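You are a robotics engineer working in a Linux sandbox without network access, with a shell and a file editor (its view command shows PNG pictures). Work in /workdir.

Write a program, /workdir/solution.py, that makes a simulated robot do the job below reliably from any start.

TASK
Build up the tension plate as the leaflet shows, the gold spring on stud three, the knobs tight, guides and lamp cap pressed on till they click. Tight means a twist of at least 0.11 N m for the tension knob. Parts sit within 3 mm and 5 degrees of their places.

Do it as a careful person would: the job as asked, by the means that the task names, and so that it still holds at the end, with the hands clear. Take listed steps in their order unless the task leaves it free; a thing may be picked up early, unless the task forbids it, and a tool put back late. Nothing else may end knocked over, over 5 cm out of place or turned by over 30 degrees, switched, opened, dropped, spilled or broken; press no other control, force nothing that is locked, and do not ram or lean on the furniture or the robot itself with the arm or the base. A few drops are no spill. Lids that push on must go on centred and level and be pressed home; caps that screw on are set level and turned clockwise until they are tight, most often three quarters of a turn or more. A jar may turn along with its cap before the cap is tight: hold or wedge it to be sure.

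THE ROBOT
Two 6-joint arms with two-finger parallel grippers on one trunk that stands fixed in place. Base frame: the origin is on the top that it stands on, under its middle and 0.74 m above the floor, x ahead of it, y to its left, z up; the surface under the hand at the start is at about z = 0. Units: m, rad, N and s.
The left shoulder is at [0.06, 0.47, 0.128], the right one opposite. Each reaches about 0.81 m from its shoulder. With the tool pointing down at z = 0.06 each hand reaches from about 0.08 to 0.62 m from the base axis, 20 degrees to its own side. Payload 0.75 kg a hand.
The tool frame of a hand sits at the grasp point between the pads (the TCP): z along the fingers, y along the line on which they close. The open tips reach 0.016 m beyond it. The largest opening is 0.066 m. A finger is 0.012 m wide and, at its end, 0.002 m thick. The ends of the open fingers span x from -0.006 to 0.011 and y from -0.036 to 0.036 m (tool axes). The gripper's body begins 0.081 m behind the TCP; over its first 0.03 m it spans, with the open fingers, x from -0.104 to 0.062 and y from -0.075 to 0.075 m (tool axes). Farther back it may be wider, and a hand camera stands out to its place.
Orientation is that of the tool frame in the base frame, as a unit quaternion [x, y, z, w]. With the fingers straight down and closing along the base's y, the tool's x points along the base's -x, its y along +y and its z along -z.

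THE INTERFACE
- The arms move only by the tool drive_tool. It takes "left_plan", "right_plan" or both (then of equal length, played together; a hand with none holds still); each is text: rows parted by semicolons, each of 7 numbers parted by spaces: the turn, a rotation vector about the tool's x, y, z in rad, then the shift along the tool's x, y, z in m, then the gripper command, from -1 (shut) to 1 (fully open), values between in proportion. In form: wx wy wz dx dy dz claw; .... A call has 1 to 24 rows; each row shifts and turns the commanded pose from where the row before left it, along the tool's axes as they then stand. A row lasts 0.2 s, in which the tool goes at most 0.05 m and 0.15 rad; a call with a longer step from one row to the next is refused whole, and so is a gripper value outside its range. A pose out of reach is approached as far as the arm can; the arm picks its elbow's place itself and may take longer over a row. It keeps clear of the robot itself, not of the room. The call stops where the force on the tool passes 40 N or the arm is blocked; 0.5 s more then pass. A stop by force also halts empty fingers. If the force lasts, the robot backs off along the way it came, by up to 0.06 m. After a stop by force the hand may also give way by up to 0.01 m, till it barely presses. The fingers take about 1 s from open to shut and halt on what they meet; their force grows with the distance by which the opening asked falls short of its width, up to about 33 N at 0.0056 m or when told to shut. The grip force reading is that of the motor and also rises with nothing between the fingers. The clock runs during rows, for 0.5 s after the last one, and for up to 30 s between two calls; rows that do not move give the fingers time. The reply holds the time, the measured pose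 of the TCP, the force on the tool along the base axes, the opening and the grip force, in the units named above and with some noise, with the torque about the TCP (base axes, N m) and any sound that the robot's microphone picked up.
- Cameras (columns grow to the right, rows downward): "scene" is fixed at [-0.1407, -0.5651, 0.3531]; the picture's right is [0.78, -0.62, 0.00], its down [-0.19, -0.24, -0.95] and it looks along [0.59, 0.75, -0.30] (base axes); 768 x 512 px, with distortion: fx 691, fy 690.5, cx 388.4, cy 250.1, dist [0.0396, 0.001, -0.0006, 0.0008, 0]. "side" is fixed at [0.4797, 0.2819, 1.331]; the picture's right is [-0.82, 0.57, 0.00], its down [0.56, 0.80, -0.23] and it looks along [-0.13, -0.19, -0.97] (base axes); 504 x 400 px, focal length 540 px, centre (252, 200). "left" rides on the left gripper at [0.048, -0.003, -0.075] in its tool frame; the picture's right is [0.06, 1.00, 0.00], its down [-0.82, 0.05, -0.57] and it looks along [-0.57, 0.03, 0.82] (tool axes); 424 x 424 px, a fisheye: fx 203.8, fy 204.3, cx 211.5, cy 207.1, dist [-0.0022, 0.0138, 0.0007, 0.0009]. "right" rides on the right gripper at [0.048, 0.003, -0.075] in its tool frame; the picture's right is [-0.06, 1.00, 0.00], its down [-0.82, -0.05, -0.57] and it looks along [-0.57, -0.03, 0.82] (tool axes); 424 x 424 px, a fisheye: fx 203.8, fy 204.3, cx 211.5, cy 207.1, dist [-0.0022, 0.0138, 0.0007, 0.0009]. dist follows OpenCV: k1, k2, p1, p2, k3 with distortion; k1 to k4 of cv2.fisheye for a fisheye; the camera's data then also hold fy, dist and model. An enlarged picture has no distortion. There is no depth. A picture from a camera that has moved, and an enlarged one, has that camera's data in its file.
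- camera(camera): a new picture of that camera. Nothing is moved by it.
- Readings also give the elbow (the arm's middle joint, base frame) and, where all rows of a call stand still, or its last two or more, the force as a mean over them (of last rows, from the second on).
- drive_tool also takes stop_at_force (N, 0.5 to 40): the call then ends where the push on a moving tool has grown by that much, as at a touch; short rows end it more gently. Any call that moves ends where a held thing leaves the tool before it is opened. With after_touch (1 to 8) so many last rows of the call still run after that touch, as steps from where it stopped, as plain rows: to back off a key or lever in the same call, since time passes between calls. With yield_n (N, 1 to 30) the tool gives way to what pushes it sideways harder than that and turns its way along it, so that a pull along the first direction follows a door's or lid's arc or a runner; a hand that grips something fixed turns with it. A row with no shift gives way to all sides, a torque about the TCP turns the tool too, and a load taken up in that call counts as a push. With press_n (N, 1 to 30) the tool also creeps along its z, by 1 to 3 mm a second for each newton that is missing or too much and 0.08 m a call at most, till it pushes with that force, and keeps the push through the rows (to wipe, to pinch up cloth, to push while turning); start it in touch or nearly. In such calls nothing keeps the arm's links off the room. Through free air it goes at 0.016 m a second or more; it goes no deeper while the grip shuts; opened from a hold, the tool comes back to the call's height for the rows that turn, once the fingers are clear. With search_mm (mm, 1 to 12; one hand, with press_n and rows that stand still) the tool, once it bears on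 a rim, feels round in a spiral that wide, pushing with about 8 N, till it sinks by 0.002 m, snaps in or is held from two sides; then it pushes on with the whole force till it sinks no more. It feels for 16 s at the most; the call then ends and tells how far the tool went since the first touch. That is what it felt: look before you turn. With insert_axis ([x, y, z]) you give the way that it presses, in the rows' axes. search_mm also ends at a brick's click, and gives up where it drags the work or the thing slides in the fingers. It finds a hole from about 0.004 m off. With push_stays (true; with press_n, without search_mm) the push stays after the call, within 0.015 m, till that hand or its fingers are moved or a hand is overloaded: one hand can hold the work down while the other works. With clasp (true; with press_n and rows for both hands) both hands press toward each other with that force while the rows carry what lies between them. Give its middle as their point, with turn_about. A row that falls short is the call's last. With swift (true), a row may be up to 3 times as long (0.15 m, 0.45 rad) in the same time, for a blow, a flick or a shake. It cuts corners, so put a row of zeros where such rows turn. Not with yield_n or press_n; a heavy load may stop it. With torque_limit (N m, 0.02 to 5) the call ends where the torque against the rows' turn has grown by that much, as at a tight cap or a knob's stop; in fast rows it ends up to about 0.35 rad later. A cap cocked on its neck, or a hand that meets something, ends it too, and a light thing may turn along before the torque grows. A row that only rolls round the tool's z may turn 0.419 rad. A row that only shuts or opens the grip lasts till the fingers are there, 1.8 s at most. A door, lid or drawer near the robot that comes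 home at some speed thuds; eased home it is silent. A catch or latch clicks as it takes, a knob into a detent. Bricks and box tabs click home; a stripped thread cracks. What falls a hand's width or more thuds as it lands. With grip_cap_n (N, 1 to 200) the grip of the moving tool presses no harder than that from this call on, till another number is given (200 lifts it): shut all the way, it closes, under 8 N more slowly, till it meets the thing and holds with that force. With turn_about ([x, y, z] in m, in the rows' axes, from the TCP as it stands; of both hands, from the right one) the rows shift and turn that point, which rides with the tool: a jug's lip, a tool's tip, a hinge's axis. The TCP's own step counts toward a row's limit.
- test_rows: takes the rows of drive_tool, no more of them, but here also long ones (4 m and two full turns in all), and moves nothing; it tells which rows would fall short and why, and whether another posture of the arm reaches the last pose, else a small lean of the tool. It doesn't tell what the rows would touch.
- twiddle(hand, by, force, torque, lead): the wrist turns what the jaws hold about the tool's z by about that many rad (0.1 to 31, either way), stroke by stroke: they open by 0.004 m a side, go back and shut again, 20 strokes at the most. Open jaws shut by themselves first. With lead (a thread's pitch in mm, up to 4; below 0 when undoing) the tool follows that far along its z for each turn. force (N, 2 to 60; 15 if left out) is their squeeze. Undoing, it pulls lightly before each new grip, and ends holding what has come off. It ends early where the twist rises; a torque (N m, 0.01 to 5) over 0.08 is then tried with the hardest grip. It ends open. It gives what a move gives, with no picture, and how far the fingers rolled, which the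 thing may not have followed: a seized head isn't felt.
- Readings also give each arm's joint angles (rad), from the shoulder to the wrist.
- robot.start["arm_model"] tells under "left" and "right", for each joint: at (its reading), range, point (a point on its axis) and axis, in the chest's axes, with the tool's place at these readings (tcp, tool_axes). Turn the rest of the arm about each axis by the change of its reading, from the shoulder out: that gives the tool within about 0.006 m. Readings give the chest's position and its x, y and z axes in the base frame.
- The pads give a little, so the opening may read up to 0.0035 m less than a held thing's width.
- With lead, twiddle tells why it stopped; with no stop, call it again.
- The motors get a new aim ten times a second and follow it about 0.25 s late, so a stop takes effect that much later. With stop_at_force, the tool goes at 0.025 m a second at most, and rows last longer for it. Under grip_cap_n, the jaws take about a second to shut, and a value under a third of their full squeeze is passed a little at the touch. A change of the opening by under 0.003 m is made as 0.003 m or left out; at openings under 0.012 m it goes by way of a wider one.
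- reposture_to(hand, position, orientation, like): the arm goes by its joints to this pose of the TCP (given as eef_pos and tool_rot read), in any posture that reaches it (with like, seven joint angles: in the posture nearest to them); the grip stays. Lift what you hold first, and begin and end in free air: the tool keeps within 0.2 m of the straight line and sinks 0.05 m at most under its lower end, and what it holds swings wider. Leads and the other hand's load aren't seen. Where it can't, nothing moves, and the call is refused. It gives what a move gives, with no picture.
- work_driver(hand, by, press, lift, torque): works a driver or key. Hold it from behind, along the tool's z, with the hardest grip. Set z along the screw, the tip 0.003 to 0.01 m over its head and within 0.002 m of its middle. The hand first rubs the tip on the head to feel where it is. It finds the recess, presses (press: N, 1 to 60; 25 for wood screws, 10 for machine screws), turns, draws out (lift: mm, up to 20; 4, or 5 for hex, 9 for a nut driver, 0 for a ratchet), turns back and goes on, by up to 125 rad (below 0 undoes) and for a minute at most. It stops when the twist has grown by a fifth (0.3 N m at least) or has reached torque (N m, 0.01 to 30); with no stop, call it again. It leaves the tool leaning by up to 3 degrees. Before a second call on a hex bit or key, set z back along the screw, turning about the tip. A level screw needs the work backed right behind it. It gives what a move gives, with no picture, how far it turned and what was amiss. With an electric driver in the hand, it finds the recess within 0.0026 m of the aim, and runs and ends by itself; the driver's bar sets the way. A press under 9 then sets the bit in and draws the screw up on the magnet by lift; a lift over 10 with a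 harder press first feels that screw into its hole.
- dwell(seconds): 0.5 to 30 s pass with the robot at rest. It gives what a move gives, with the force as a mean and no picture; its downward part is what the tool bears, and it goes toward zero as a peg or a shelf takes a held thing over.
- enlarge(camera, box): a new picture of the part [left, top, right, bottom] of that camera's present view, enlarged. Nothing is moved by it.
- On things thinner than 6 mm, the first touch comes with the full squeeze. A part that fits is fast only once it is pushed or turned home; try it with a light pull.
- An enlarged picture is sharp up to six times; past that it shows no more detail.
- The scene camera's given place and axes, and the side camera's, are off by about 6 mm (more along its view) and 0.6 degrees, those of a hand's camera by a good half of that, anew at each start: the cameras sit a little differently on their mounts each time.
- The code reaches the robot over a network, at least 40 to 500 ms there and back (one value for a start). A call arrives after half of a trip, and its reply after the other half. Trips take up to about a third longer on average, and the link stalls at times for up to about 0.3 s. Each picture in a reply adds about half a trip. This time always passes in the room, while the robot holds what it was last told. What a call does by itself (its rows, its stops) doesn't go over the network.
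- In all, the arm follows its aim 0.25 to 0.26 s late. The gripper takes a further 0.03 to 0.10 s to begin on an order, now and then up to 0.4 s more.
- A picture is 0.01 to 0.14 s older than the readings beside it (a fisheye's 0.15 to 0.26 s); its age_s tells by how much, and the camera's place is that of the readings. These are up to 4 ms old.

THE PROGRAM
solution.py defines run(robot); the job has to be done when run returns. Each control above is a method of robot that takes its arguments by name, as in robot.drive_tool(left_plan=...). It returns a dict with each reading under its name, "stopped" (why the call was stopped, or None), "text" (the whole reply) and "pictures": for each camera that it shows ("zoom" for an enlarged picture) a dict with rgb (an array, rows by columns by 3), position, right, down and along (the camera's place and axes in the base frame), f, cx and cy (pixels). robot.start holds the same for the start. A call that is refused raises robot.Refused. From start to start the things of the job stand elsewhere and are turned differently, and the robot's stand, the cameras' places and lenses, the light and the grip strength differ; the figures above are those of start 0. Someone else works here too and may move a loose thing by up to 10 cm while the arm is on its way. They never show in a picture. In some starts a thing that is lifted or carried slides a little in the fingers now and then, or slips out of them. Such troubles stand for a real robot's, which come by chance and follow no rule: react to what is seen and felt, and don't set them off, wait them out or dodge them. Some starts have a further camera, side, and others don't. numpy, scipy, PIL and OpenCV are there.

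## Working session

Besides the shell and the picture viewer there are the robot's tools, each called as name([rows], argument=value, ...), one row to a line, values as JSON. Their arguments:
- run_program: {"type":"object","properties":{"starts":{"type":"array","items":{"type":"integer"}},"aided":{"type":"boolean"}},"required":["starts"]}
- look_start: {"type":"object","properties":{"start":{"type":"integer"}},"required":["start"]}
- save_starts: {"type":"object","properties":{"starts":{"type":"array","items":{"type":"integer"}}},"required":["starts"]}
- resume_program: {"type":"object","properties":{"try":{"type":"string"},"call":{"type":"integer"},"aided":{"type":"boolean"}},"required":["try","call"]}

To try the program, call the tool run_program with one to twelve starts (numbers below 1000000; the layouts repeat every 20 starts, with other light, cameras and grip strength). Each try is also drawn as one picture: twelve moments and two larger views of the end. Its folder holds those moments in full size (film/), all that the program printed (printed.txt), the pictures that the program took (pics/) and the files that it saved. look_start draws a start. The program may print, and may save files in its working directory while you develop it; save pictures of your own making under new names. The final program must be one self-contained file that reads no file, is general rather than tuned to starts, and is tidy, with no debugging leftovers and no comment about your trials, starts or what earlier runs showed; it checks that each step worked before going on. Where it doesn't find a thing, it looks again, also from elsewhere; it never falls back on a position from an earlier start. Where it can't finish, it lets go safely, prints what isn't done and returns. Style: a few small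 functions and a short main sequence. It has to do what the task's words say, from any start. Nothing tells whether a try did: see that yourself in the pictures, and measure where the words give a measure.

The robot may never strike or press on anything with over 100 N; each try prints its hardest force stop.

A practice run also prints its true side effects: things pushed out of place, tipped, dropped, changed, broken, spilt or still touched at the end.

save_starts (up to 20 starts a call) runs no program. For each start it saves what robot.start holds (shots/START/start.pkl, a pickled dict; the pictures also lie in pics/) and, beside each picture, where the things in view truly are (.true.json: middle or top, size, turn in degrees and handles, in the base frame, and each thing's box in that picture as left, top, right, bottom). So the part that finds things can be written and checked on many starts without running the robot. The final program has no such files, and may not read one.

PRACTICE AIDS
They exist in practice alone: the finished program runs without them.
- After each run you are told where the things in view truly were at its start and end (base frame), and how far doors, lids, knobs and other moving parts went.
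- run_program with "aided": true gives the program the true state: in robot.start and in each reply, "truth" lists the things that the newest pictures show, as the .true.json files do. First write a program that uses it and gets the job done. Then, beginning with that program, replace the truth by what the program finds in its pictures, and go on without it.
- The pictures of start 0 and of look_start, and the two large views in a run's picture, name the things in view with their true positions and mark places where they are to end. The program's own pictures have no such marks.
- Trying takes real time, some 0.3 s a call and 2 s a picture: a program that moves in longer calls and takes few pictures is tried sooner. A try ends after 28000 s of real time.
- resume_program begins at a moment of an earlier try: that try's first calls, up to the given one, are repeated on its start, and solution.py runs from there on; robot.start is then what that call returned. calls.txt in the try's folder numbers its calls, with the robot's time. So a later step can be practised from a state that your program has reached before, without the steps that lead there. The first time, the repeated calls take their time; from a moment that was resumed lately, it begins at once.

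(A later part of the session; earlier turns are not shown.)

```bash
cd /workdir && cat dev/h_job.py
```

```text
# ---------------------------------------------------------------- the job

# A step puts a part on a site of the plate. Heights above the plate: foot is where the part's lower end comes to rest
# when it is set on, gate where that end meets the stud or hole, floor the lowest that the fingertips may go.
Step = namedtuple('Step', 'name kind site foot gate floor')
STEPS = [Step(f'{kind.name} on stud {n + 1}', kind, STUDS[n], foot, STUD_HEIGHT, floor)
         for kinds, foot, floor in (([WASHER] * 3, 0, .0008), ([DISC] * 3, .004, .0008), ([SEAT] * 3, .012, .0128),
                                    ([SPRING, SPRING, GOLD], .014, .0215), ([KNOB] * 3, .038, 0))
         for n, kind in enumerate(kinds)]
STEPS += [Step(f'{GUIDE.name} in hole {n + 1}', GUIDE, HOLES[n], -.01, 0, .001) for n in range(3)]
STEPS += [Step(CAP.name, CAP, LAMP, 0, .01, .001)]
PUSH_FITS = (GUIDE, CAP)
THREAD, PITCH = .006, .001  # how far a knob goes down its stud, in all and by one turn
STROKE = 5.4                # how far the wrist turns a knob at a time


def above(bench, step, height):
    """The pose at this height over the step's site."""
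    return bench.plate @ frame(p=step.site + UP * height)


def fetch(bench, step):
    """Get a part for this step into the hand that will fit it, by way of the bench or the other hand if need be."""
    kind, goal = step.kind, above(bench, step, step.foot)
    near = goal[:3, 3]
    for relays in range(3):
        pose = find(bench, kind, near)
        take = grip_costs(bench, kind, pose)
        put = grip_costs(bench, kind, goal, step.gate + .016 - step.foot) + POOR_VIEW
        way, stage = route(bench, take, put, pose[2, 2] > .7), None
        dbg(' route', round(way.cost, 1), way.picker.side, DEGREES[way.grip], way.fitter.side, DEGREES[way.pitch], 'least', round(take.min() + put.min(), 1))
        if way.cost > take.min() + put.min() + RELAY_COST + 3 + 10 * relays:
            spots = free_spots(bench, bench.arms[take.min(1).argmin()])
            way, stage = min([(way, None)] + relay(bench, kind, pose, take, put, spots), key=lambda option: option[0].cost)
            dbg(' relay', len(spots), round(way.cost, 1), way.picker.side, way.grip // 72, DEGREES[way.grip % 72], stage is not None and stage[:3, 2:].T.ravel())
        if way.cost == np.inf:
            break
        pick(bench, way.picker, kind, pose, way.grip)
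        if stage is None:
            if way.fitter is not way.picker:
                hand_over(way.picker, way.fitter, kind, way.pitch)
            return way.fitter
        set_down(bench, way.picker, kind, stage)
        near = stage[:3, 3]
    raise Trouble(f'the {kind.name} is out of reach')


def feel_foot(arm, gate):
    """Touch down beside the opening. The height of the touch tells how far the part is along the camera's line of
    sight, which a picture does not."""
    foot = arm.load[:3, 3]
    arm.close_in(foot, gate + .0045 * arm.pose[:3, 1], (11, 7, 4, 2), 8)
    arm.creep(4, -UP)
    held = arm.pose @ arm.load
    error, sight = held[2, 3] - gate[2], held[:3, 3] - (arm.pose @ arm.mount)[:3, 3]
    dbg('   felt', (held[:3, 3] - gate) * 1e3, extra(arm))
    if abs(error) < .003:
        arm.load = inv(arm.pose) @ frame(p=-sight * error / sight[2]) @ held
    arm.withdraw(UP * .016)


def lower(bench, arm, step):
    """Lower the held part onto its stud or into its hole, feeling for the way in if need be. Tells whether it is in."""
    gate, down = above(bench, step, step.gate)[:3, 3], -bench.plate[:3, 2]
    shallow = step.kind in (KNOB, GUIDE)
    if shallow:
        feel_foot(arm, gate)
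    foot = arm.load[:3, 3]
    fingers = lowest_tip(arm.pose, step.kind.opening) - carry(arm.pose, foot)[2]
    depth = step.gate - max(step.foot + .0008, step.floor - fingers)
    gaps = [-mm for mm in (2, 5, 9, 16, 24, 31, 36) if mm < depth * 1000 - 2] + [-depth * 1000] * 2
    arm.close_in(foot, gate, (11, 8, 6, 4, 2, 1), way=down)
    dbg('   gate', (carry(arm.pose, foot) - gate) * 1e3, 'tilt', (arm.pose @ arm.load)[:2, 2] * 57)
    for search in range(2):
        if search:
            arm.creep(6, down, search_mm=3)
            dbg('   search', (carry(arm.pose, foot) - gate) * 1e3, extra(arm))
        if not (shallow and search):
            arm.close_in(foot, gate, gaps, 8, down)
        dbg('   down', (carry(arm.pose, foot) - gate) * 1e3, 'of', round(depth * 1e3, 1), arm.reading('ft_force'), arm.reply['stopped'] and 'STOP')
        if (carry(arm.pose, foot) - gate) @ down > (.002 if shallow else .005):
            return True
    return False


def press(arm, point, free, floor):
    """Bear down at a point of the tool frame, harder and harder, until there is a click or the fingertips reach this height."""
    for force in (8, 13, 18, 23, 28, 32, 36, 40, 45):
        if arm.clicked or carry(arm.pose, GRIP)[2] < floor or arm.bear(force, point, free):
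            break
        dbg('   press', force, carry(arm.pose, point) * 1e3, arm.wrench - free, extra(arm))
    arm.bear(0, point, free)


def insert(bench, arm, step):
    """Bring the held part to its site, set it on, push it home if it is a push fit, and let go."""
    def options(height):
        return above(bench, step, height) @ SPINS @ inv(arm.load)

    over = options(step.gate + .016)
    cost = bench.cost(arm, options(step.foot)) + bench.cost(arm, over)
    spin = (cost + 8 * np.maximum(.8 - rim_in_view(arm, bench.plate, over), 0)).argmin()
    if cost[spin] == np.inf:
        raise Trouble(f'the {step.kind.name} can not be brought to its place')
    dbg('  insert', arm.side, 'cost', round(cost[spin], 1), 'stretch', round(np.linalg.norm(arm.wrist(over[spin])), 3), 'lean', round(np.degrees(lean(over[spin]))))
    bench.use(arm).travel(options(.06)[spin])
    refit_plate(bench, arm)
    for attempt in range(3):
        if step.gate < .03 or attempt:
            arm.move(options(step.gate + .018)[spin])
            refit_plate(bench, arm)
        check_load(arm, step.kind)
        free = arm.wrench
        if lower(bench, arm, step):
            if step.kind in PUSH_FITS:
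                press(arm, arm.load[:3, 3], free, PLATE_TOP + step.floor)
            elif arm.wrench[2] - free[2] > 4:
                arm.bear(0, arm.load[:3, 3], free)
            return release(arm)
        arm.withdraw(UP * .02)
    raise Trouble(f'the {step.kind.name} would not go on')


def inspect(bench, step):
    """How far above the step's foot height its part sits, or None if it isn't there."""
    kind = step.kind
    place = above(bench, step, step.foot + kind.height / 2)[:3, 3]
    arm, T = bench.pivot(place, .095, 1.3, 10)
    views = look_round(arm, T, place, 2, lambda: refit_plate(bench, arm))
    pose = above(bench, step, step.foot)
    if kind in SPRINGS:
        dbg('  inspect', kind.name, np.array([coil_texture(view, pose) for view in views]) * 100)
        dbg_save('inspect', (views, kind, pose, pose))
        return 0. if shows_coils(views, pose) else None
    seen, share = match_part(views, kind, [pose], np.array([.002, .002, .008]))
    dbg('  inspect', kind.name, arm.side, gap(pose, seen) * [1e3, 1e3, 1e3, 57, 57, 57], round(share, 2))
    dbg_save('inspect', (views, kind, pose, seen))
    return gap(pose, seen)[2] if share > .38 else None


def pull_tight(arm):
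    """Turn the knob on with the full grip, a little at a time, bearing down to keep the plate from turning along.
    Tells whether the twist grew to well over 0.11 N m."""
    arm.must(arm.roll(.1))
    friction, twists = max(arm.wrench[5], .03), [0.]
    arm.set_jaws(0)
    arm.bear(7, GRIP, arm.wrench)
    while min(twists[-2:]) < .17 and len(twists) < (24 if max(twists) > .07 else 7):
        arm.must(arm.roll(.05))
        twists.append(arm.wrench[5] - friction)
    dbg('   twist', round(friction, 2), np.array(twists))
    return min(twists[-2:]) >= .17


def centre_on_knob(arm, goal):
    """Bring the open fingers round the knob, with the wrist's axis on its stud."""
    axis = UP * GRIP[2]
    miss = carry(arm.pose, axis) - goal
    if np.hypot(*miss[:2]) > .002 or abs(miss[2]) > .003:
        if miss[2] < .01:
            arm.withdraw(UP * .014)
        arm.close_in(axis, goal, (20, 12, 8, 5, 2, 0, 0), 12)
        dbg('    centred', miss * 1e3, (carry(arm.pose, axis) - goal) * 1e3)
        if carry(arm.pose, axis)[2] > goal[2] + .005:
            raise Trouble('the fingers do not get round the knob')


def tighten(bench, step, rise):
    """Screw the knob down stroke by stroke with a light grip, and pull it tight once it gets stiff."""
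    arm, T = bench.pivot(above(bench, step, step.foot + KNOB.hold)[:3, 3], GRIP[2], STROKE / 2, 100)
    dbg('  tighten', arm.side, 'lean', round(np.degrees(lean(T)), 1), 'stretch', round(np.linalg.norm(arm.wrist(T)), 3))
    arm.claw = KNOB.opening / .033 - 1
    arm.travel(raised(T, .035))
    refit_plate(bench, arm)
    middle, stiff = arm.read[5], False
    for stroke in range(20):
        arm.must(arm.roll((middle - arm.read[5]) * arm.mirror[5] - STROKE / 2))
        centre_on_knob(arm, above(bench, step, step.foot + KNOB.hold + max(rise, -THREAD))[:3, 3])
        if stiff and pull_tight(arm):
            return release(arm)
        if not .018 < arm.set_jaws(0, 12) < .028:
            raise Trouble('the knob is not on its stud')
        wound, span = arm.read[5], (middle - arm.read[5]) * arm.mirror[5] + STROKE / 2
        stiff = arm.roll(span, .3, span * PITCH / 2 / np.pi, torque_limit=.12) or rise < -THREAD - .001
        rise -= abs(arm.read[5] - wound) * PITCH / 2 / np.pi
        dbg('   stroke', stroke, 'rise', round(rise * 1e3, 1), 'q6', round(arm.read[5], 2), arm.wrench, arm.reading('opening'), str(stiff)[:70])
        arm.set_jaws(KNOB.opening)
    raise Trouble('the knob does not get tight')


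def press_home(bench, step):
    """Press on the part's top with the shut fingers, until it clicks."""
    def top():
        return above(bench, step, step.foot + step.kind.height)[:3, 3]

    poses = frame(p=top()) @ SPINS @ PITCHES[:, None] @ frame(p=-GRIP)
    arm = bench.use(min(bench.arms, key=lambda arm: (bench.cost(arm, poses) + 20 * lean(poses)).min()))
    arm.claw = -1.
    arm.travel(raised(bench.easiest(arm, poses, 20 * lean(poses)), .035))
    refit_plate(bench, arm)
    arm.close_in(GRIP, top(), (22, 16, 12), 10)
    free, arm.clicked = arm.wrench, False
    arm.close_in(GRIP, top(), (9, 7, 5, 3, 1, -1), 5)
    dbg('   top', arm.side, 'lean', round(np.degrees(lean(arm.pose))), (carry(arm.pose, GRIP) - top()) * 1e3, arm.wrench - free)
    press(arm, GRIP, free, top()[2] - .004)
    arm.withdraw(UP * .05)


def pressed_home(bench, rise):
    return rise is not None and rise < (.0025 if any(arm.clicked for arm in bench.arms) else .0007)


def fasten(bench, step, rise):
    """Make a part fast that has been set on and sits this far above its foot height, and see that it is."""
    if step.kind is KNOB:
        tighten(bench, step, rise)
        rise = inspect(bench, step)
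        done = rise is not None and rise + THREAD < .002
    elif step.kind in PUSH_FITS:
        if not (any(arm.clicked for arm in bench.arms) and pressed_home(bench, rise)):
            press_home(bench, step)
            rise = inspect(bench, step)
        done = pressed_home(bench, rise)
    else:
        done = rise < .0028
    if not done:
        raise Trouble(f'the {step.kind.name} does not sit home')


def clear_hands(bench):
    """Take both hands off the work; one that still holds a part keeps it. Gives that arm, if there is one."""
    for arm in bench.arms:
        if arm.reading('opening') < .002:
            arm.load = None
    holder = next((arm for arm in bench.arms if arm.load is not None), None)
    for arm in sorted(bench.arms, key=lambda arm: arm is holder):
        if arm is not holder:
            arm.load = None
            if arm.claw == -1 and arm.reading('opening') > .002:
                arm.set_jaws(arm.reading('opening') + .01)
        if arm.pose[2, 3] < SAFE or arm is not holder and abs(arm.pose[1, 3]) < .2:
            arm.withdraw(.05 * (UP if arm.pose[2, 3] < SAFE else -arm.pose[:3, 2]))
        if arm is not holder:
            arm.park()
    return holder


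def recover(bench, step):
    """Get back to a known state after trouble. Gives an arm that can go on with the part it holds, if there is one."""
    holder = clear_hands(bench)
    moved = follow_plate(bench, bench.use(holder or bench.arms[0]))
    if holder and moved < .005:
        put_away(bench, holder, step.kind)
    return holder if moved >= .005 else None


def carry_out(bench, step, again):
    """Do one step. When it is tried again, it goes on from whatever state it was left in."""
    arm = recover(bench, step) if again else None
    rise = inspect(bench, step) if again and not arm else None
    if rise is None:
        if again and not arm:
            survey(bench)
        for hand in bench.arms:
            hand.clicked = False
        insert(bench, arm or fetch(bench, step), step)
        rise = inspect(bench, step)
    if rise is None:
        raise Trouble(f'the {step.kind.name} is not in its place')
    fasten(bench, step, rise)
    bench.done.append(step)


def prepare(bench):
    """Find the plate and the parts, and calibrate both arms on the plate."""
    views, aside = [], next(bench.asides)
    for arm in bench.arms:
        arm.offset, arm.mount = np.zeros(6), arm.given_mount
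        arm.park()
    for arm in bench.arms[::-1]:
        views += sweep(bench.use(arm), aside)
        if arm.mount is arm.given_mount:
            raise Trouble('the fingertips could not be seen')
    calibration = Calibration(bench.arms, find_plate(bench, views))
    for arm in bench.arms:
        calibration.extend(bench.use(arm))
    bench.plate = calibration.plate
    note_parts(bench, views)
    note_trays(bench)
    dbg('plate', bench.plate[:3, 3] * 1e3, 'heading', round(np.degrees(heading(bench.plate)), 1), 'tilt', bench.plate[:2, 2] * 57, 'misfit', np.square(calibration.misses(calibration.x)).sum(1).round())


def wind_up(bench, kind):
    """Put down a part that is still held and take both hands out of the way."""
    holder = clear_hands(bench)
    if holder:
        put_away(bench, holder, kind)
        holder.park()


def persist(robot, name, tries, action):
    """Try an action until it goes through without trouble; it is told whether it is being tried again."""
    for attempt in range(tries):
        try:
            action(attempt > 0)
            return True
        except (Trouble, robot.Refused) as trouble:
            print(f'{name}: {trouble}')
            dbg('TROUBLE', name, trouble)
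    return False


def run(robot):
    robot = dbg_start(robot)
    bench, steps = Bench(robot), list(STEPS)
    if persist(robot, 'looking round', 3, lambda again: prepare(bench)):
        while steps and persist(robot, steps[0].name, 8, lambda again: carry_out(bench, steps[0], again)):
            print('done:', steps.pop(0).name)
            dbg_step(bench, steps)
    persist(robot, 'clearing the hands', 3, lambda again: wind_up(bench, steps and steps[0].kind))
    for step in steps:
        print('NOT DONE:', step.name)
    dbg_step(bench, steps)
```

```bash
cd /workdir && cat dev/c_fit.py dev/d_calib.py
```

```text
# ---------------------------------------------------------------- fitting shapes to pictures

def edge_normals(view, T, points, tangents):
    uv = project(view.lens, carry(T, points))
    along = unit(project(view.lens, carry(T, points + 1e-5 * tangents)) - uv)
    return uv, np.c_[-along[:, 1], along[:, 0]]


def fit_edges(view, T, edges, strength, doubt, windows, swell=.1):
    """Refine the camera-frame pose T of a shape on the edges seen near its outline.

    edges(T) gives outline points and tangents, strength(inner, outer) rates a colour step, doubt is the
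    covariance of T and swell how many pixels too large or small the shape may look. Returns the pose,
    its covariance and, for each outline point, whether an edge lies on it."""
    start, x, prior = T, np.zeros(7), np.linalg.cholesky(np.linalg.inv(doubt)).T
    for window in windows:
        points, tangents = edges(T)
        uv, normals = edge_normals(view, T, points, tangents)
        s = np.arange(-window - 2, window + 2.01, .5)
        across = uv[:, None] + (s[None, :, None] + x[6]) * normals[:, None]
        colours = np.mean([view.sample(across + t * normals[:, None, ::-1] * [1, -1]) for t in range(-2, 3)], axis=0)
        rating = strength(colours[:, :-4], colours[:, 4:])
        best = np.clip((rating * (1 - .3 * (s[2:-2] / window) ** 2)).argmax(1), 1, len(s) - 6)
        a, m, c = (rating[np.arange(len(best)), best + k] for k in (-1, 0, 1))
        reach = x[6] + s[best + 2] + .25 * np.clip((a - c) / np.minimum(a - 2 * m + c, -1e-6), -2, 2)
        found = (m > 1) & (m >= np.maximum(a, c)) & view.shows(carry(T, points))
        seen = uv + normals * reach[:, None]

        def miss(x):
            return ((project(view.lens, carry(nudge(start, x), points)) - seen) * normals).sum(1) + x[6]

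        for scale in (window / 2, window / 4, window / 6, window / 6):
            weight = found / np.sqrt(1 + (miss(x) / scale) ** 2) / (window / 3)
            x, information = solve(lambda x: np.r_[miss(x) * weight, prior @ x[:6], x[6] / swell], x, 1)
        T = nudge(start, x)
    return T, np.linalg.inv(information)[:6, :6], found & (np.abs(miss(x)) < windows[-1] / 3)


def finger_edges(opening):
    """The end and the far edge of both pads, in the tool frame."""
    points, tangents, t = [], [], np.linspace(.15, .85, 14)[:, None]
    for side in (-1, 1):
        y = side * (opening / 2 - .0001)
        corners = np.array([[.0083, y, .016], [-.0015, y, .016], [-.0049, y + side * .0009, .006]])
        for a, b in zip(corners, corners[1:]):
            points.append(a + (b - a) * t)
            tangents.append(np.tile(side * (b - a), (len(t), 1)))
    return np.vstack(points), unit(np.vstack(tangents))


def finger_step(inner, outer):
    return np.log((outer.max(-1) + 10) / (inner.max(-1) + 10)) / .15


def measure_mount(arm):
    """The nudges of the given mount to where the hand's camera truly sits: one if it sees its fingertips clearly."""
    points, tangents = finger_edges(arm.reading('opening'))
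    view, T = arm.look(carry(arm.pose, points), 20), inv(arm.given_mount)
    normals = 4 * edge_normals(view, T, points, tangents)[1]
    shifts = np.mgrid[-10:11, -10:11, -20:21:2].reshape(3, -1).T * .001
    uv = project(view.lens, carry(T, points) + shifts[:, None])
    score = np.clip(finger_step(view.sample(uv - normals), view.sample(uv + normals)), 0, 5).mean(1)
    doubt, roll = spread(.005, 1e-5), .012 * unit(arm.given_mount[:3, 3] - GRIP)
    doubt[3:, 3:] += np.outer(roll, roll)
    T, _, on = fit_edges(view, frame(p=shifts[score.argmax()]) @ T, lambda _: (points, tangents), finger_step, doubt, (8, 6, 4, 2, 2))
    return [gap(arm.given_mount, inv(T))] * bool(on.reshape(4, -1).mean(1).min() > .6)


# ---------------------------------------------------------------- the plate

PLATE_TOP, PLATE_HALF = .030, np.array([.115, .06])
STUDS = np.array([[-.078, .018, 0], [-.012, .018, 0], [.054, .018, 0]])
HOLES = np.array([[-.078, -.036, 0], [-.012, -.036, 0], [.054, -.036, 0]])
LAMP = np.array([.096, -.032, 0])
STUD_HEIGHT = .042
SIDES = np.array([[1, 0, 0], [0, 1, 0], [-1, 0, 0], [0, -1, 0]])


def plate_outline():
    corners = np.array([[-1, -1, 0], [1, -1, 0], [1, 1, 0], [-1, 1, 0], [-1, -1, 0]]) * [*PLATE_HALF, 0]
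    points, tangents = [], []
    for a, b in zip(corners, corners[1:]):
        steps = np.arange(.005, np.linalg.norm(b - a) - .004, .003)[:, None]
        points.append(a + unit(b - a) * steps)
        tangents.append(np.tile(unit(b - a), (len(steps), 1)))
    return np.vstack(points), np.vstack(tangents)


RIM, RIM_ALONG = plate_outline()


def plate_step(inner, outer):
    pale = (inner[..., 2] > .66 * inner[..., 0]) & (inner[..., 2] > 60)
    return (inner[..., 2] - outer[..., 2]) / 8 * (pale & (outer.max(-1) > .3 * inner.max(-1)))


def search_plate(view, centre, span, yaws):
    """The best score and place for a pale rectangle of the plate's size on darker wood."""
    grid = np.arange(-span - .15, span + .15, .003)
    rgb, valid = view.plan(frame(p=[*centre[:2], PLATE_TOP]), grid, grid)
    pale = np.clip((rgb[..., 2] / (rgb[..., 0] + 1) - .7) / .08, -1, 1) * (valid & (rgb.max(2) > 55))
    X, Y = np.meshgrid(*[np.arange(-47, 48) * .003] * 2)
    best = (-1, 0, 0, 0)
    for yaw in yaws:
        out = np.maximum(np.abs(X * np.cos(yaw) + Y * np.sin(yaw)) - PLATE_HALF[0],
                         np.abs(Y * np.cos(yaw) - X * np.sin(yaw)) - PLATE_HALF[1])
        inner, outer = (out < 0) * (1 + 2. * (out > -.012)), (out > 0) & (out < .014)
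        pattern = (.6 * inner / inner.sum() - .4 * outer / outer.sum()).astype(np.float32)
        _, score, _, (i, j) = cv2.minMaxLoc(cv2.matchTemplate(pale.astype(np.float32), pattern, cv2.TM_CCORR))
        best = max(best, (score, centre[0] + grid[i + 47], centre[1] + grid[j + 47], yaw))
    return best[0], frame(rot(UP * best[3]), [best[1], best[2], PLATE_TOP])


def fit_plate(view, plate, doubt=spread((.02, .02, .01), .07), windows=(12, 12, 8, 5, 3, 2, 1.5, 1.5)):
    """The plate's camera-frame pose, its covariance and the share of each side that was seen."""
    T, doubt, on = fit_edges(view, inv(view.eye) @ plate, lambda _: (RIM, RIM_ALONG), plate_step, doubt, windows)
    return T, doubt, np.array([on[RIM_ALONG @ d > .5].mean() for d in SIDES])


def right_way_round(view, T):
    """T or its half turn, whichever has the dark holes and lamp stub where they belong."""
    marks = np.vstack([HOLES, LAMP, LAMP + UP * .005])
    options = [T, T @ frame(rot(UP * np.pi))]
    return min(options, key=lambda T: view.sample(project(view.lens, carry(T, marks))).mean())


def heading(T):
    return np.arctan2(T[1, 0], T[0, 0])


def rim_in_view(arm, plate, poses):
    """For each tool pose, the share of the plate's long and short sides that its camera sees past the fingers."""
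    P = np.array([carry(inv(T @ arm.mount) @ plate, RIM) for T in poses])
    u, v = np.moveaxis(project(arm.lens, P) - [arm.lens['cx'], arm.lens['cy']], -1, 0)
    seen = (np.hypot(u, v) < 195) & (v < -10)
    sides = np.array([seen[:, RIM_ALONG @ d > .5].mean(1) for d in SIDES])
    return np.minimum(sides[::2].max(0), sides[1::2].max(0))


# ---------------------------------------------------------------- calibration

STATIONS = [(.27, .45, .21, 0), (.41, .45, .21, -.2), (.41, .26, .21, -.2), (.39, .08, .21, -.2), (.31, .12, .23, -.1),
            (.24, .07, .22, .15), (.15, .22, .21, .1), (.27, .26, .21, .1)]


def sweep(arm, aside=0.):
    """Pictures of this arm's half of the bench, taken this far aside from the usual places.
    The camera's mount is measured on the way if it is not yet known."""
    views, nudges, arm.claw = [], [], 1.
    for x, y, z, pitch in STATIONS:
        arm.travel(hanging([x - abs(aside) / 2, (y + aside) * arm.sign, z], 10 * aside * arm.sign, pitch))
        views.append(arm.look())
        if arm.mount is arm.given_mount and x < .4 and len(nudges) < 3:
            nudges += measure_mount(arm)
    if nudges:
        arm.mount = nudge(arm.given_mount, np.mean(nudges, axis=0))
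    return views


def viewpoints(arm, plate):
    """Postures from which the arm's camera sees the whole plate past its fingers."""
    rng, found = np.random.default_rng(0), []
    for _ in range(30000):
        lean = np.r_[rng.normal(0, .35, 2), 0]
        p = plate[:3, 3] * [1, 1, 0] + rng.uniform([-.2, -.3, .14], [.1, .3, .26])
        T = turned(hanging(p, rng.uniform(-np.pi, np.pi)), lean, p)
        P = carry(inv(T @ arm.mount) @ plate, RIM[::8])
        u, v = (project(arm.lens, P) - [arm.lens['cx'], arm.lens['cy']]).T
        clear = (np.hypot(u, v) < 185) & ((v < -42) | (np.abs(u) < 45))
        if carry(T, BODY)[:, 2].min() > .125 and clear.mean() > .9 and np.linalg.norm(lean) < .7 and P[:, 2].mean() < .33 and room_around(T) > .035:
            q = arm.posture(T)
            if q is not None and np.linalg.norm(arm.wrist(T)) < .59:
                found.append(q)
            if len(found) == 60:
                break
    return found


class Calibration:
    """Joint offsets and camera mounts of both arms and the plate's pose, fitted to views of the plate."""
    ARM = np.array([.05] * 6 + [.0004, .0004, .001] + [.007] * 3)
    SPREAD = np.r_[ARM, ARM, .05, .05, .003, .02, .02, .3]

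    def __init__(self, arms, plate):
        self.arms, self.first_plate, self.plate = arms, plate, plate
        self.mounts = [arm.mount for arm in arms]
        self.x, self.information, self.sights = np.zeros(30), np.diag(self.SPREAD ** -2.), []

    def parts(self, x, arm):
        k = self.arms.index(arm)
        mount = nudge(frame(p=GRIP), x[12 * k + 6:12 * k + 12]) @ frame(p=-GRIP) @ self.mounts[k]
        return x[12 * k:12 * k + 6], mount, nudge(self.first_plate, x[24:])

    def predict(self, x, arm, read):
        offset, mount, plate = self.parts(x, arm)
        return inv(arm.fk(read + offset) @ mount) @ plate

    def doubt(self, arm, read):
        """Covariance of the plate's pose as this arm would see it."""
        T = self.predict(self.x, arm, read)
        J = np.array([gap(T, self.predict(self.x + 1e-6 * e, arm, read)) / 1e-6 for e in np.eye(30)]).T
        return J @ np.linalg.solve(self.information, J.T)

    def misses(self, x):
        return [weight @ gap(T, self.predict(x, arm, read)) for arm, read, T, weight in self.sights]

    def add(self, view):
        """Take in a view if it shows all four sides of the plate."""
        _, guess = search_plate(view, self.plate[:3, 3], .06, heading(self.plate) + np.arange(-.2, .21, .04))
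        for start in (self.plate, guess):
            T, doubt, sides = fit_plate(view, start)
            if sides.min() > .4 and sides.mean() > .7:
                break
        else:
            return False
        noise = .5 * doubt + spread(.0002, .001)
        self.sights.append((view.arm, view.read, T, np.linalg.cholesky(np.linalg.inv(noise)).T))
        view.arm.white = np.median(view.sample(project(view.lens, carry(T, .9 * RIM))), axis=0)
        trust = np.ones(len(self.sights))
        for _ in range(3):
            self.x, self.information = solve(
                lambda x: np.r_[(np.array(self.misses(x)) * trust[:, None]).ravel(), x / self.SPREAD], self.x, 1)
            trust = 1 / np.sqrt(1 + np.square(self.misses(self.x)).sum(1) / 30)
        for arm in self.arms:
            arm.offset, arm.mount, self.plate = self.parts(self.x, arm)
        return True

    def extend(self, arm, count=8):
        """Look at the plate from the postures in which the arm is known least."""
        options, noise = viewpoints(arm, self.plate), spread(.0003, .002)
        while count and options:
            gain = [np.linalg.slogdet(self.doubt(arm, q - arm.offset) + noise)[1] for q in options]
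            arm.travel(arm.fk(options.pop(int(np.argmax(gain)))))
            count -= self.add(arm.look(carry(self.plate, RIM), 25))
        if count or np.median(np.square(self.misses(self.x)).sum(1)) > 60:
            raise Trouble('the plate could not be seen well enough to calibrate')


def find_plate(bench, views):
    """The plate's rough pose from the view that shows it best. If none shows all of it, it is looked at anew."""
    for attempt in range(6):
        found = [(*search_plate(view, [.3, .05], .36, np.arange(0, np.pi, .06)), view) for view in views]
        found.sort(key=lambda f: -f[0])
        for score, plate, view in found:
            T, _, sides = fit_plate(view, plate)
            if score > .35 and sides.min() > .3:
                P = view.eye @ right_way_round(view, T)
                return frame(rot(UP * heading(P)), [P[0, 3], P[1, 3], PLATE_TOP])
        arm, views = bench.use(bench.arms[attempt % 2]), []
        for q in viewpoints(arm, found[0][1])[attempt::20]:
            arm.travel(arm.fk(q))
            views.append(arm.look())
        views.append(found[0][2])
    raise Trouble('the plate was not found')
```

```bash
cd /workdir && cat dev/e_parts.py; cat dev/x_dbg.py dev/y_chaos.py tmp/cfg.py tmp/ed.py
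```

```text
# ---------------------------------------------------------------- the parts

class Kind:
    """A round part. Its outline and the circles on its top and bottom are given as (radius, height) in mm from the
    end that goes down; hold is the height at which the fingertips take it, tone its colour as `tones` gives it."""

    def __init__(self, name, colour, tone, outline, top, bottom, hold):
        self.name, self.colour, self.tone, self.hold = name, colour, np.array(tone), hold / 1000
        self.rings = [(r / 1000, h / 1000, side) for side, rings in ((1, top), (-1, bottom)) for r, h in rings]
        self.outline = np.array([(0, outline[0][1]), *outline, (0, outline[-1][1])]) / 1000
        self.radius, self.height = self.outline.max(0)
        self.middle, self.opening, self.wide = UP * self.height / 2, 2 * self.radius + .014, self.radius > .009

    def edges(self, eye, width=1.):
        """Points and tangents of the edges that are seen from `eye`, all in the part's own frame.
        Of a part between the fingers only this width along y is seen."""
        points, tangents = self.silhouette(eye)
        a = np.linspace(0, 2 * np.pi, 60, endpoint=False)
        for r, h, side in self.rings:
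            if angle(eye - UP * h, UP * side) < 1:
                points = np.vstack([points, np.c_[r * np.cos(a), r * np.sin(a), h + 0 * a]])
                tangents = np.vstack([tangents, np.c_[-np.sin(a), np.cos(a), 0 * a]])
        seen = np.abs(points[:, 1]) < width / 2
        return points[seen], tangents[seen]

    def silhouette(self, eye):
        (r, h), rho, phi = self.outline.T, np.hypot(*eye[:2]), np.arctan2(eye[1], eye[0])
        nr, nh = unit(np.c_[np.diff(h), -np.diff(r)]).T
        rows = []
        for k in range(1, len(r) - 1):
            a = np.linspace(0, 2 * np.pi, int(r[k] * 7000), endpoint=False)
            facing = [nr[j] * (rho * np.cos(a) - r[k]) + nh[j] * (eye[2] - h[k]) for j in (k - 1, k)]
            rows += [(r[k], h[k], b, nr[k - 1] + nr[k], nh[k - 1] + nh[k], -np.sin(phi + b), np.cos(phi + b), 0)
                     for b in a[facing[0] * facing[1] < 0]]
            graze = (r[k] - nh[k] * (eye[2] - h[k]) / nr[k]) / rho if abs(nr[k]) > .01 else 2
            if abs(graze) < 1:
                n = int(np.hypot(r[k + 1] - r[k], h[k + 1] - h[k]) * 1000 * min(1, 1.5 * rho / np.linalg.norm(eye)))
                rows += [(r[k] + (r[k + 1] - r[k]) * t, h[k] + (h[k + 1] - h[k]) * t, b, nr[k], nh[k],
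                          -nh[k] * np.cos(phi + b), -nh[k] * np.sin(phi + b), nr[k])
                         for b in (np.arccos(graze), -np.arccos(graze)) for t in (np.arange(n) + .5) / max(n, 1)]
        rows = np.array(rows)
        c, s = np.cos(phi + rows[:, 2]), np.sin(phi + rows[:, 2])
        points, tangents = np.c_[rows[:, 0] * c, rows[:, 0] * s, rows[:, 1]], rows[:, 5:]
        rays = unit(points - eye)
        out = unit(np.cross(rays, tangents))
        side = np.sign((out * np.c_[rows[:, 3] * c, rows[:, 3] * s, rows[:, 4]]).sum(1))[:, None]
        beside = (points + .0002 * out * side)[:, None] + rays[:, None] * np.arange(-.03, .03, .0005)[:, None]
        free = ~(np.hypot(beside[..., 0], beside[..., 1]) < np.interp(beside[..., 2], h[1:-1], r[1:-1], 0, 0)).any(1)
        return points[free], (tangents * side)[free]


WASHER = Kind('felt washer', 'red', (.94, -.09, -.85), [(13, 0), (13, 4)], [(13, 4)], [(13, 0)], -1.5)
DISC = Kind('tension disc', 'blue', (-.33, -.62, -.85), [(16, 0), (16, .6), (13, 4), (16, 7.4), (16, 8)], [(16, 8)], [(16, 0)], -1)
SEAT = Kind('spring seat', 'neutral', (0, -.08, -.5), [(13, 0), (13, 8)], [(13, 8), (3.3, 2.1)], [(13, 0), (3.6, 0)], 0)
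SPRING = Kind('silver spring', 'neutral', (.08, .08, -.85), [(5.95, .7), (5.95, 17.3)], [(5.95, 17.3)], [(5.95, .7)], 9.5)
GOLD = Kind('gold spring', 'gold', (.37, 1.2, -1.4), [(5.95, .7), (5.95, 17.3)], [(5.95, 17.3)], [(5.95, .7)], 9.5)
KNOB = Kind('tension knob', 'neutral', (0, -.07, -1.4), [(12, 0), (12, 15.5), (10.1, 18.5)], [(10.1, 18.5)], [(12, 0), (3.6, 0)], 5)
GUIDE = Kind('thread guide', 'neutral', (0, -.05, .05), [(2, 0), (2.7, 1), (2.7, 10), (6.5, 10.01), (6.5, 14), (4.9, 16),
                                                        (6.5, 18), (6.5, 26.1), (5.7, 26.9)], [], [], 14)
CAP = Kind('lamp cap', 'green', (-.96, .7, -.95), [(9.5, 0), (9.5, 9), (8.75, 13.8), (6.1, 17.1), (3.1, 19.2)],
           [(8.75, 13.8)], [(9.5, 0), (6.5, 0)], 4)
COILS = Kind('envelope of a spring', None, None, [(5, .1), (5.9, 1.2), (5.9, 16.8), (5, 17.9)], [], [], 0)
SPRINGS = (SPRING, GOLD)
EITHER_WAY_UP = (WASHER, DISC, *SPRINGS)
LYING = [np.array([np.cos(yaw), np.sin(yaw), 0]) for yaw in YAWS]
TILTED = [np.array([np.sin(tilt) * np.cos(yaw), np.sin(tilt) * np.sin(yaw), np.cos(tilt)]) for tilt in np.radians(np.arange(10, 180, 16))
          for yaw in np.linspace(0, 2 * np.pi, round(22 * np.sin(tilt)), endpoint=False)]


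def tones(view, rgb):
    """Log colour ratios red/green and green/blue and the log brightness, all relative to the plate's."""
    L = np.log(np.maximum(rgb, 0) / view.arm.white + .02)
    return L[..., 0] - L[..., 1], L[..., 1] - L[..., 2], L.mean(-1)


def colour_masks(a, b):
    masks = {'red': (a > .65) & (b < .25), 'blue': b < -.35, 'green': (a < -.35) & (b > .15),
             'gold': (b > .7) & (a < .55) & (a > 0)}
    wood = cv2.medianBlur(np.clip((a + b) * 400, 70, 200).astype(np.uint8), 61) / 400
    tinted = cv2.dilate((masks['blue'] | masks['green'] | (a + b < -.4)).astype(np.uint8), np.ones((9, 9)))
    masks['neutral'] = (a + b < .42 * wood) & (tinted == 0)
    return masks


def name_blob(colour, width, length, shade):
    """The kind of part that a blob of this colour, size (mm) and brightness against its ground is likely to be."""
    if colour == 'neutral':
        if shade < -.27 and width > 16:
            return KNOB
        if width > 21:
            return SEAT
        return GUIDE if shade > .12 and length > 22 else SPRING
    kind = {'red': WASHER, 'blue': DISC, 'green': CAP, 'gold': GOLD}[colour]
    return kind if length > 1400 * kind.radius else None


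def blobs(mask):
    """Middle, size and area of each patch as large as a part in a mask of 1 mm pixels. Two that touch are parted."""
    mask = cv2.morphologyEx(mask.astype(np.uint8), cv2.MORPH_CLOSE, np.ones((3, 3)))
    for contour in cv2.findContours(mask, cv2.RETR_EXTERNAL, cv2.CHAIN_APPROX_NONE)[0]:
        points = contour[:, 0]
        along = (points - points.mean(0)) @ np.linalg.svd(points - points.mean(0), full_matrices=False)[2][0]
        for half in (points[along < 0], points[along >= 0]) if 44 < np.ptp(along) < 72 else [points]:
            middle, size, _ = cv2.minAreaRect(half)
            if min(size) >= 7 and max(size) <= 44:
                yield middle, sorted(size), cv2.fillConvexPoly(np.zeros_like(mask), cv2.convexHull(half), 1)


def spot_parts(view, plate, fixtures):
    """Small things that stand out from the wood or the plate, as (kind, place, slant of the view on it)."""
    def cover(T, points):
        rays = carry(T, points) - eye
        pixels = (rays[:, :2] / rays[:, 2:] * (level - eye[2]) - grid[0]) * 1000
        return cv2.fillConvexPoly(np.zeros(valid.shape, np.uint8), cv2.convexHull(pixels.round().astype(np.int32)), 1) > 0

    eye, grid, level = view.eye[:3, 3], np.arange(-.26, .26, .001), .02
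    rgb, valid = view.plan(frame(p=[*eye[:2], level]), grid, grid)
    a, b, light = tones(view, rgb)
    fingers = finger_points(.066, (-.002, .02, .055))
    for side in (-1, 1):
        valid &= ~cover(view.tool, np.vstack([cube(point, .002) for point in fingers if point[1] * side > 0]))
    face, slab = cover(plate, cube(0, np.r_[PLATE_HALF - .003, 0])), cover(plate, cube(-.012 * UP, np.r_[PLATE_HALF + .002, .012]))
    built = np.any([cover(plate, np.vstack([site + UP * h + (radius + .003) * np.array(LYING) for h in (0, top)]))
                    for site, radius, top in fixtures], axis=0)
    masks, found = colour_masks(a, b), []
    masks['neutral'] &= ~slab | odd_on_plate(a + b, light, face & valid & ~built)
    for colour, mask in masks.items():
        for middle, size, blob in blobs(mask & valid & ~built):
            ring = cv2.dilate(blob, np.ones((17, 17))) > cv2.dilate(blob, np.ones((7, 7)))
            on_plate, wood = face[blob > 0].mean() > .5, ring & ~slab
            ground = np.median((a + b)[wood]) if wood.any() else 0
            on_wood = .12 < ground < .7 and abs(np.median((a + b)[blob > 0]) - ground) > .17
            if valid[ring].mean() < .8 or not (on_plate or on_wood):
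                continue
            kind = name_blob(colour, *size, np.median(light[blob > 0]) - np.median(light[ring]) + .45 * on_plate)
            ray = np.r_[grid[0] + np.array(middle) / 1000, level - eye[2]]
            height = PLATE_TOP + .006 if on_plate else .013 if kind in (GUIDE, CAP) else .028
            if kind:
                found.append((kind, eye + ray * (height - eye[2]) / ray[2], angle(ray, -UP)))
    return found


def odd_on_plate(warmth, light, face):
    """Where the plate's face is cooler or darker than itself, its thin printed marks aside."""
    if face.sum() < 1000:
        return np.zeros_like(face)
    odd = (cv2.blur(warmth, (3, 3)) < np.median(warmth[face]) - .04) | (light < np.median(light[face]) - .6)
    return cv2.morphologyEx((odd & face).astype(np.uint8), cv2.MORPH_OPEN, np.ones((5, 5))) > 0


def colour_step(inner, outer):
    """How clearly two colours differ; a mere shadow counts little."""
    d = np.log((np.maximum(outer, 0) + 12) / (np.maximum(inner, 0) + 12))
    light = d.mean(-1, keepdims=True)
    return np.sqrt(np.square(d - light).sum(-1) / .02 ** 2 + (light[..., 0] / .1) ** 2)


def centred_step(inner, outer):
    """The colour steps along lines across an edge, weighted so that a blurred edge peaks at its middle."""
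    level = (inner + outer).mean(-1) + 24
    return colour_step(inner, outer) * level / level.mean(-1, keepdims=True)


def pixels_per_mm(view, T):
    return view.lens['f'] / np.linalg.norm(T[:3, 3]) / 1000


def sight_axes(view, point):
    """Two base-frame directions across the camera's line of sight on a point, and the one along it."""
    sight = unit(point - view.eye[:3, 3])
    across = unit(np.cross(view.eye[:3, 1], sight))
    return np.c_[across, np.cross(sight, across), sight]


def outline_scores(view, kind, poses, shifts, width):
    """How well edges support the part's outline in each of these poses, moved by each of these base-frame shifts.
    Shifts that look the same to within a millimetre are rated together."""
    middle = carry(poses[0], kind.middle)
    axes = sight_axes(view, middle)
    seen = shifts @ axes
    seen = seen[:, :2] / (1 + seen[:, 2:] / np.linalg.norm(middle - view.eye[:3, 3]))
    cells, index = np.unique(np.round(seen, 3) @ [1, 1j], return_inverse=True)
    moves, scores = np.c_[cells.real, cells.imag] @ axes[:, :2].T @ view.eye[:3, :3], []
    for T in inv(view.eye) @ poses:
        points, tangents = (e[::2] for e in kind.edges(inv(T)[:3, 3], width))
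        step = edge_normals(view, T, points, tangents)[1] * max(1, .7 * pixels_per_mm(view, T))
        uv = project(view.lens, carry(T, points) + moves[:, None])
        rating = colour_step(view.sample(uv - step), view.sample(uv + step))
        scores.append((rating / (rating + 6)).mean(1)[index])
    return np.array(scores)


def fit_part(views, kind, pose, doubt, width):
    """Refine a part's base-frame pose on each view in turn; also gives the share of its edges that was found."""
    shares = []
    for view in views:
        T = inv(view.eye) @ pose
        scale = pixels_per_mm(view, T)
        T, doubt, on = fit_edges(view, T, lambda T: kind.edges(inv(T)[:3, 3], width), centred_step, doubt,
                                 [max(1.5, mm * scale, 1.8 * scale * (kind is COILS)) for mm in (1.2, .8, .5, .4)], .08 * scale)
        pose, doubt = view.eye @ T, doubt + spread(.0005, .002)
        shares.append(on.mean())
    return pose, np.mean(shares)


def match_part(views, kind, poses, span, axes=np.eye(3), tilt=(.02, .02), width=1.):
    """The best fit within `span` (along these axes) of any of the poses, and the share of its edges found.
    The part may be turned by about `tilt` round its x and y."""
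    grid = np.stack(np.meshgrid(*[np.arange(-round(s * 1000), round(s * 1000) + 1) / 1000 for s in span]), -1).reshape(-1, 3)
    scores = np.mean([outline_scores(view, kind, poses, grid @ axes.T, width) for view in views], axis=0)
    scores -= .02 * np.square(grid / span).sum(1)
    fits = []
    for k in np.argsort(-scores.max(1))[:4]:
        doubt = spread(0, (*tilt, 1e-4))
        shift = poses[k][:3, :3].T @ axes * np.minimum(np.divide(span, 2), .001)
        doubt[:3, :3] = shift @ shift.T
        fits.append(fit_part(views, kind, frame(p=axes @ grid[scores[k].argmax()]) @ poses[k], doubt, width))
    return max(fits, key=lambda fit: fit[1])


def outlined(views, kind, place):
    """The views and the shape to look for. A spring is too busy to match as it is, so its coils are filled in."""
    if kind not in SPRINGS:
        return views, kind
    views = [copy(view) for view in views]
    for view in views:
        scale = pixels_per_mm(view, inv(view.eye) @ frame(p=place))
        disc, L = cv2.getStructuringElement(cv2.MORPH_ELLIPSE, (int(4 * scale) | 1,) * 2), np.log(np.maximum(view.rgb, 0) + 12)
        busy = (cv2.morphologyEx(L, cv2.MORPH_CLOSE, disc) - cv2.morphologyEx(L, cv2.MORPH_OPEN, disc)).mean(-1)
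        busy = cv2.morphologyEx(np.clip(busy, .1, .3), cv2.MORPH_CLOSE, disc)
        view.rgb = np.dstack([cv2.GaussianBlur(30 + 500 * busy, (0, 0), .3 * scale)] * 3)
    return views, COILS


def locate_part(views, kind, place):
    """The pose of a part that rests in any way near this place, and the share of its edges that was found."""
    def match(axes, tilt, span):
        return match_part(views, shape, [resting(kind, place, axis) for axis in axes], span, tilt=tilt)

    (views, shape), either = outlined(views, kind, place), kind in EITHER_WAY_UP
    level = [([UP] + [-UP] * (not either), (.02, .02)), (LYING[:12] if either else LYING, (.15, .02))]
    fits = [match(*attitudes, (.013, .013, .02)) for attitudes in level]
    place = carry(max(fits, key=lambda fit: fit[1])[0], kind.middle)
    fits += [match(*attitudes, (.004, .004, .006)) for attitudes in level]
    if max(share for _, share in fits) < .7:
        pose, share = match([axis for axis in TILTED if axis[2] > 0 or not either], (.15, .15), (.007, .007, .009))
        fits.append((pose, share - (.2 if shape is COILS else .08)))
    dbg('    fits', np.array([f[1] for f in fits]))
    pose, share = max(fits, key=lambda fit: fit[1])
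    axis = pose[:3, 2] * (-1 if either and pose[2, 2] < 0 else 1)
    axis = UP * np.sign(axis[2]) if abs(axis[2]) > .99 else unit(axis * [1, 1, 0]) if abs(axis[2]) < .1 else axis
    return resting(kind, carry(pose, kind.middle), axis), share


def track_part(view, kind, pose):
    """How far a part has moved across the line of sight from this pose, and the share of its edges that was found."""
    middle = carry(pose, kind.middle)
    seen, share = match_part(*outlined([view], kind, middle), [pose], (.006, .006, .0004), sight_axes(view, middle))
    return carry(seen, kind.middle) - middle, share


def locate_load(view, kind, load, opening):
    """The tool-frame pose of a held part, which may have slid from this one, or swung between the pads if it is wide,
    and the share of its edges that was found."""
    def match(swings, tilt):
        poses = [view.tool @ turned(load, [0, by, 0], GRIP - .004 * UP) for by in swings]
        pose, share = match_part([view], kind, poses, (.0004, .005, .0004), axes, (.01, tilt), opening if wide else 1.)
        return inv(view.tool) @ pose, share

    sight = unit(carry(view.tool @ load, kind.middle) - view.eye[:3, 3])
    axes = np.c_[view.tool[:3, 1], np.cross(sight, view.tool[:3, 1]), sight]
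    wide = kind.wide and abs(load[1, 2]) < .7
    fit = match([0], .02)
    swung = match(np.arange(-6, 7) * .12, .06) if wide and fit[1] < .6 else fit
    return swung if swung[1] > fit[1] + .15 else fit


def looks_like(views, kind, pose):
    """Whether the pictures show the part's colour, and a spring's coils, where it would be in this pose."""
    colours = []
    for view in views:
        T = inv(view.eye) @ pose
        inside = .7 * kind.edges(inv(T)[:3, 3])[0] + .3 * kind.middle
        colours.append(view.sample(project(view.lens, carry(T, inside))))
    miss = (np.median(tones(views[0], np.vstack(colours)), axis=1) - kind.tone) / ((.2, .2, .6) + np.abs(kind.tone) * (.3, .4, 0))
    dbg('    tone', miss)
    return np.abs(miss).max() < 1 and (kind not in SPRINGS or shows_coils(views, pose))


def shows_coils(views, pose):
    return np.mean([coil_texture(view, pose) for view in views]) > .028


def coil_texture(view, pose):
    """How much fine detail there is where a spring in this pose would show its coils."""
    T = inv(view.eye) @ pose
    grey, scale = np.log(np.maximum(view.rgb, 0) + 10).mean(-1), pixels_per_mm(view, T)
    detail = np.abs(cv2.GaussianBlur(grey, (0, 0), .15 * scale) - cv2.GaussianBlur(grey, (0, 0), .45 * scale))
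    a, h = np.meshgrid(np.arctan2(*inv(T)[1::-1, 3]) + np.linspace(-1, 1, 15), np.linspace(.002, .016, 30))
    return np.median(view.sample(project(view.lens, carry(T, np.dstack([.0058 * np.cos(a), .0058 * np.sin(a), h]))), detail))


def resting(kind, place, axis):
    """The pose of a part with its middle at `place` and its upper end along `axis`."""
    side = unit(np.cross(UP, axis)) if abs(axis[2]) < .99 else np.array([0., 1., 0.])
    R = np.c_[np.cross(side, axis), side, axis]
    return frame(R, place - R @ kind.middle)




# ---- development only
import pickle, time, os
np.set_printoptions(precision=2, suppress=True, linewidth=200)
class Counting:
    def __init__(s, robot): s._r = robot; s.start = robot.start; s.Refused = robot.Refused; s.n = 0; s.log = []
    def __getattr__(s, name):
        if name.startswith('_'): raise AttributeError(name)
        f = getattr(s._r, name)
        def call(**kw):
            r = f(**kw); s.n += 1
            s.log.append((s.n, name, kw, {k: v for k, v in r.items() if k != 'pictures'}))
            return r
        return call
    def __getstate__(s): return {'n': s.n, 'start': s.start, 'log': []}
    def __setstate__(s, d): s.__dict__.update(d)
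def _vget(s):
    d = dict(s.__dict__); d.pop('rgb'); return d
def _vset(s, d):
    s.__dict__.update(d); s.rgb = cv2.GaussianBlur(s.lens['rgb'].astype(np.float32), (0, 0), .6)
View.__getstate__ = _vget; View.__setstate__ = _vset
class _P(pickle.Pickler):
    def persistent_id(s, o):
        if isinstance(o, type) and o.__name__ in ('View', 'Arm', 'Calibration', 'Counting', 'Bench', 'Step'): return o.__name__
        if type(o).__name__ == 'Kind': return [k for k, v in globals().items() if v is o and k.isupper()][0]
class _U(pickle.Unpickler):
    def persistent_load(s, n): return globals()[n]
def save(o, f):
    with open(f, 'wb') as h: _P(h).dump(o)
def load(f):
    with open(f, 'rb') as h: return _U(h).load()
def fix_white(D):
    for a in D['arms']:
        if hasattr(a,'white'): continue
        cs=[]
        for v in D['views']:
            if v.arm is not a: continue
            r,ok=v.plan(D['cal'].plate,np.arange(-.1,.1,.005),np.arange(-.05,.05,.005)); ok&=r.max(2)>90
            if ok.sum()>100: cs.append(np.median(r[ok],0))
        a.white=np.median(cs,0)
def box(p,w): return p+np.array([[x,y,z] for x in(-w,w) for y in(-w,w) for z in(-w/2,w/2)])*[1,1,1]
def say(a,tag): dbg(tag,a.reply['t'],'tips',carry(a.pose,GRIP)*1e3,'F',a.reading('ft_force'),'open',a.reading('opening'),'grip',a.reading('grasp_force'),extra(a))

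_R = [None]
def dbg(*a):
    r = _R[0]
    print(f'[{r.n} {next((l[3]["t"] for l in r.log[::-1] if "t" in l[3]), 0):.0f}]' if r is not None and r.log else '', *a, file=open('dbg.txt', 'a'))
def old_bench(robot, f):
    D = load(f); fix_white(D); b = Bench.__new__(Bench); b.arms = D['arms']; b.plate = D['cal'].plate; b.loose = []
    for a in b.arms: a.robot = robot; a.load = None; a.clicks = 0; a.mirror = np.array([-a.sign, 1, 1, -a.sign, 1, -a.sign])
    note_parts(b, D['views'])
    return b
def wake(robot, f):
    b = load(f)
    for a in b.arms: a.robot = robot
    b.asides = cycle((0, .05, -.05))
    return b
def keep(bench):

    b = _copy.copy(bench); b.__dict__.pop('debug', None); b.__dict__.pop('views', None); b.__dict__.pop('calibration', None); b.asides = None
    save(b, f'state{_R[0].n}.pkl')

def extra(a): return [l for l in a.reply['text'].split('\n') if not l.startswith(('left', 'right', 'chest', 't:', 'stops so', 'truth'))]

import copy as _copy
_S = []
def _freeze(o):
    if isinstance(o, View):
        v = View.__new__(View); v.__dict__.update(o.__dict__); v.arm = _copy.copy(o.arm); v.arm.robot = None; v.arm.reply = None
        v.arm.lens = {k: x for k, x in v.arm.lens.items() if k != 'rgb'}; v.rgb = None
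        return v
    return type(o)(map(_freeze, o)) if type(o) in (list, tuple) else o
def dbg_save(tag, o):
    if _R[0] is not None: _S.append((_R[0].n, tag, _freeze(o)))
def dump(robot):
    pickle.dump(robot.log, open('log.pkl', 'wb')); save(_S, 'seen.pkl')

_T0 = time.time()
def dbg_start(robot):
    import atexit
    _R[0] = Counting(robot); atexit.register(dump, _R[0])
    return _R[0]
def dbg_step(bench, steps):
    dbg('DONE; next', steps and steps[0].name, 'real', round(time.time() - _T0), 'cpu', round(time.process_time()))
    keep(bench)
    if len(steps) % 3 == 0: dump(_R[0])


# ---- development only: lets parts fall on purpose, to exercise the recovery
CH = dict(bench=None, left=None, rng=None, p=P_DROP)
_plain = Counting.__getattr__
def _chaotic(s, name):
    f = _plain(s, name)
    if name != 'drive_tool': return f
    def call(**kw):
        b = CH['bench']
        arm = b and next((a for a in b.arms if a.load is not None and f'{a.side}_plan' in kw), None)
        if arm is None or CH['left'] is None or len(kw) > 1 or sum(a.load is not None for a in b.arms) > 1: return f(**kw)
        key = f'{arm.side}_plan'; rows = [r.split() for r in kw[key].split(';')]
        moving = [r for r in rows if any(float(x) for x in r[:6])]
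        if len(moving) < CH['left'] or len(rows) < 5:
            CH['left'] = max(CH['left'] - len(moving), 1); return f(**kw)
        k, CH['left'] = CH['left'] - 1, None
        wide = f"{min((arm.reading('opening') + .012) / .033 - 1, 1):.3f}"
        rows = (rows + [['0'] * 7] * 4)[:min(k + 4, 24)]
        for r in rows[min(k, 21):]: r[6] = wide
        f(**{key: ';'.join(' '.join(r) for r in rows)})
        r = dict(f(**{key: ';'.join(['0 0 0 0 0 0 -1'] * 4)}))
        r['stopped'] = 'the held thing left the tool'
        dbg('CHAOS drop from', np.array(r[f'{arm.side}_eef_pos']) * 1e3)
        return r
    return call
Counting.__getattr__ = _chaotic

def run(robot):
    robot = dbg_start(robot)
    bench = CH['bench'] = Bench(robot)
    rng = np.random.default_rng(int(abs(robot.start['left_eef_pos'][0]) * 1e4) + SEED)
    steps = [s for s in STEPS if WHICH(s)]
    if persist(robot, 'looking round', 3, lambda again: prepare(bench)):
        while steps:
            CH['left'] = int(rng.choice([rng.integers(6, 14), rng.integers(10, 32)])) if rng.random() < CH['p'] else None
            ok = persist(robot, steps[0].name, 6, lambda again: carry_out(bench, steps[0], again))
            CH['left'] = None
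            print('done:' if ok else 'NOT DONE:', steps[0].name)
            if not ok: persist(robot, 'clearing the hands', 3, lambda again: wind_up(bench, steps[0].kind))
            steps.pop(0); dbg_step(bench, steps); dump(robot)
    persist(robot, 'clearing the hands', 3, lambda again: wind_up(bench, None))

P_DROP, SEED = 1., 0
WHICH = lambda s: s.name[-1] not in '23'
def sub(f,a,b,n=1):
    f='/workdir/dev/'+f; s=open(f).read(); assert s.count(a)>=1,(f,a); open(f,'w').write(s.replace(a,b) if n==0 else s.replace(a,b,n))
def between(f,a,b,new):
    f='/workdir/dev/'+f; s=open(f).read(); i=s.index(a); j=s.index(b,i+1) if b else len(s); open(f,'w').write(s[:i]+new+s[j:])
```

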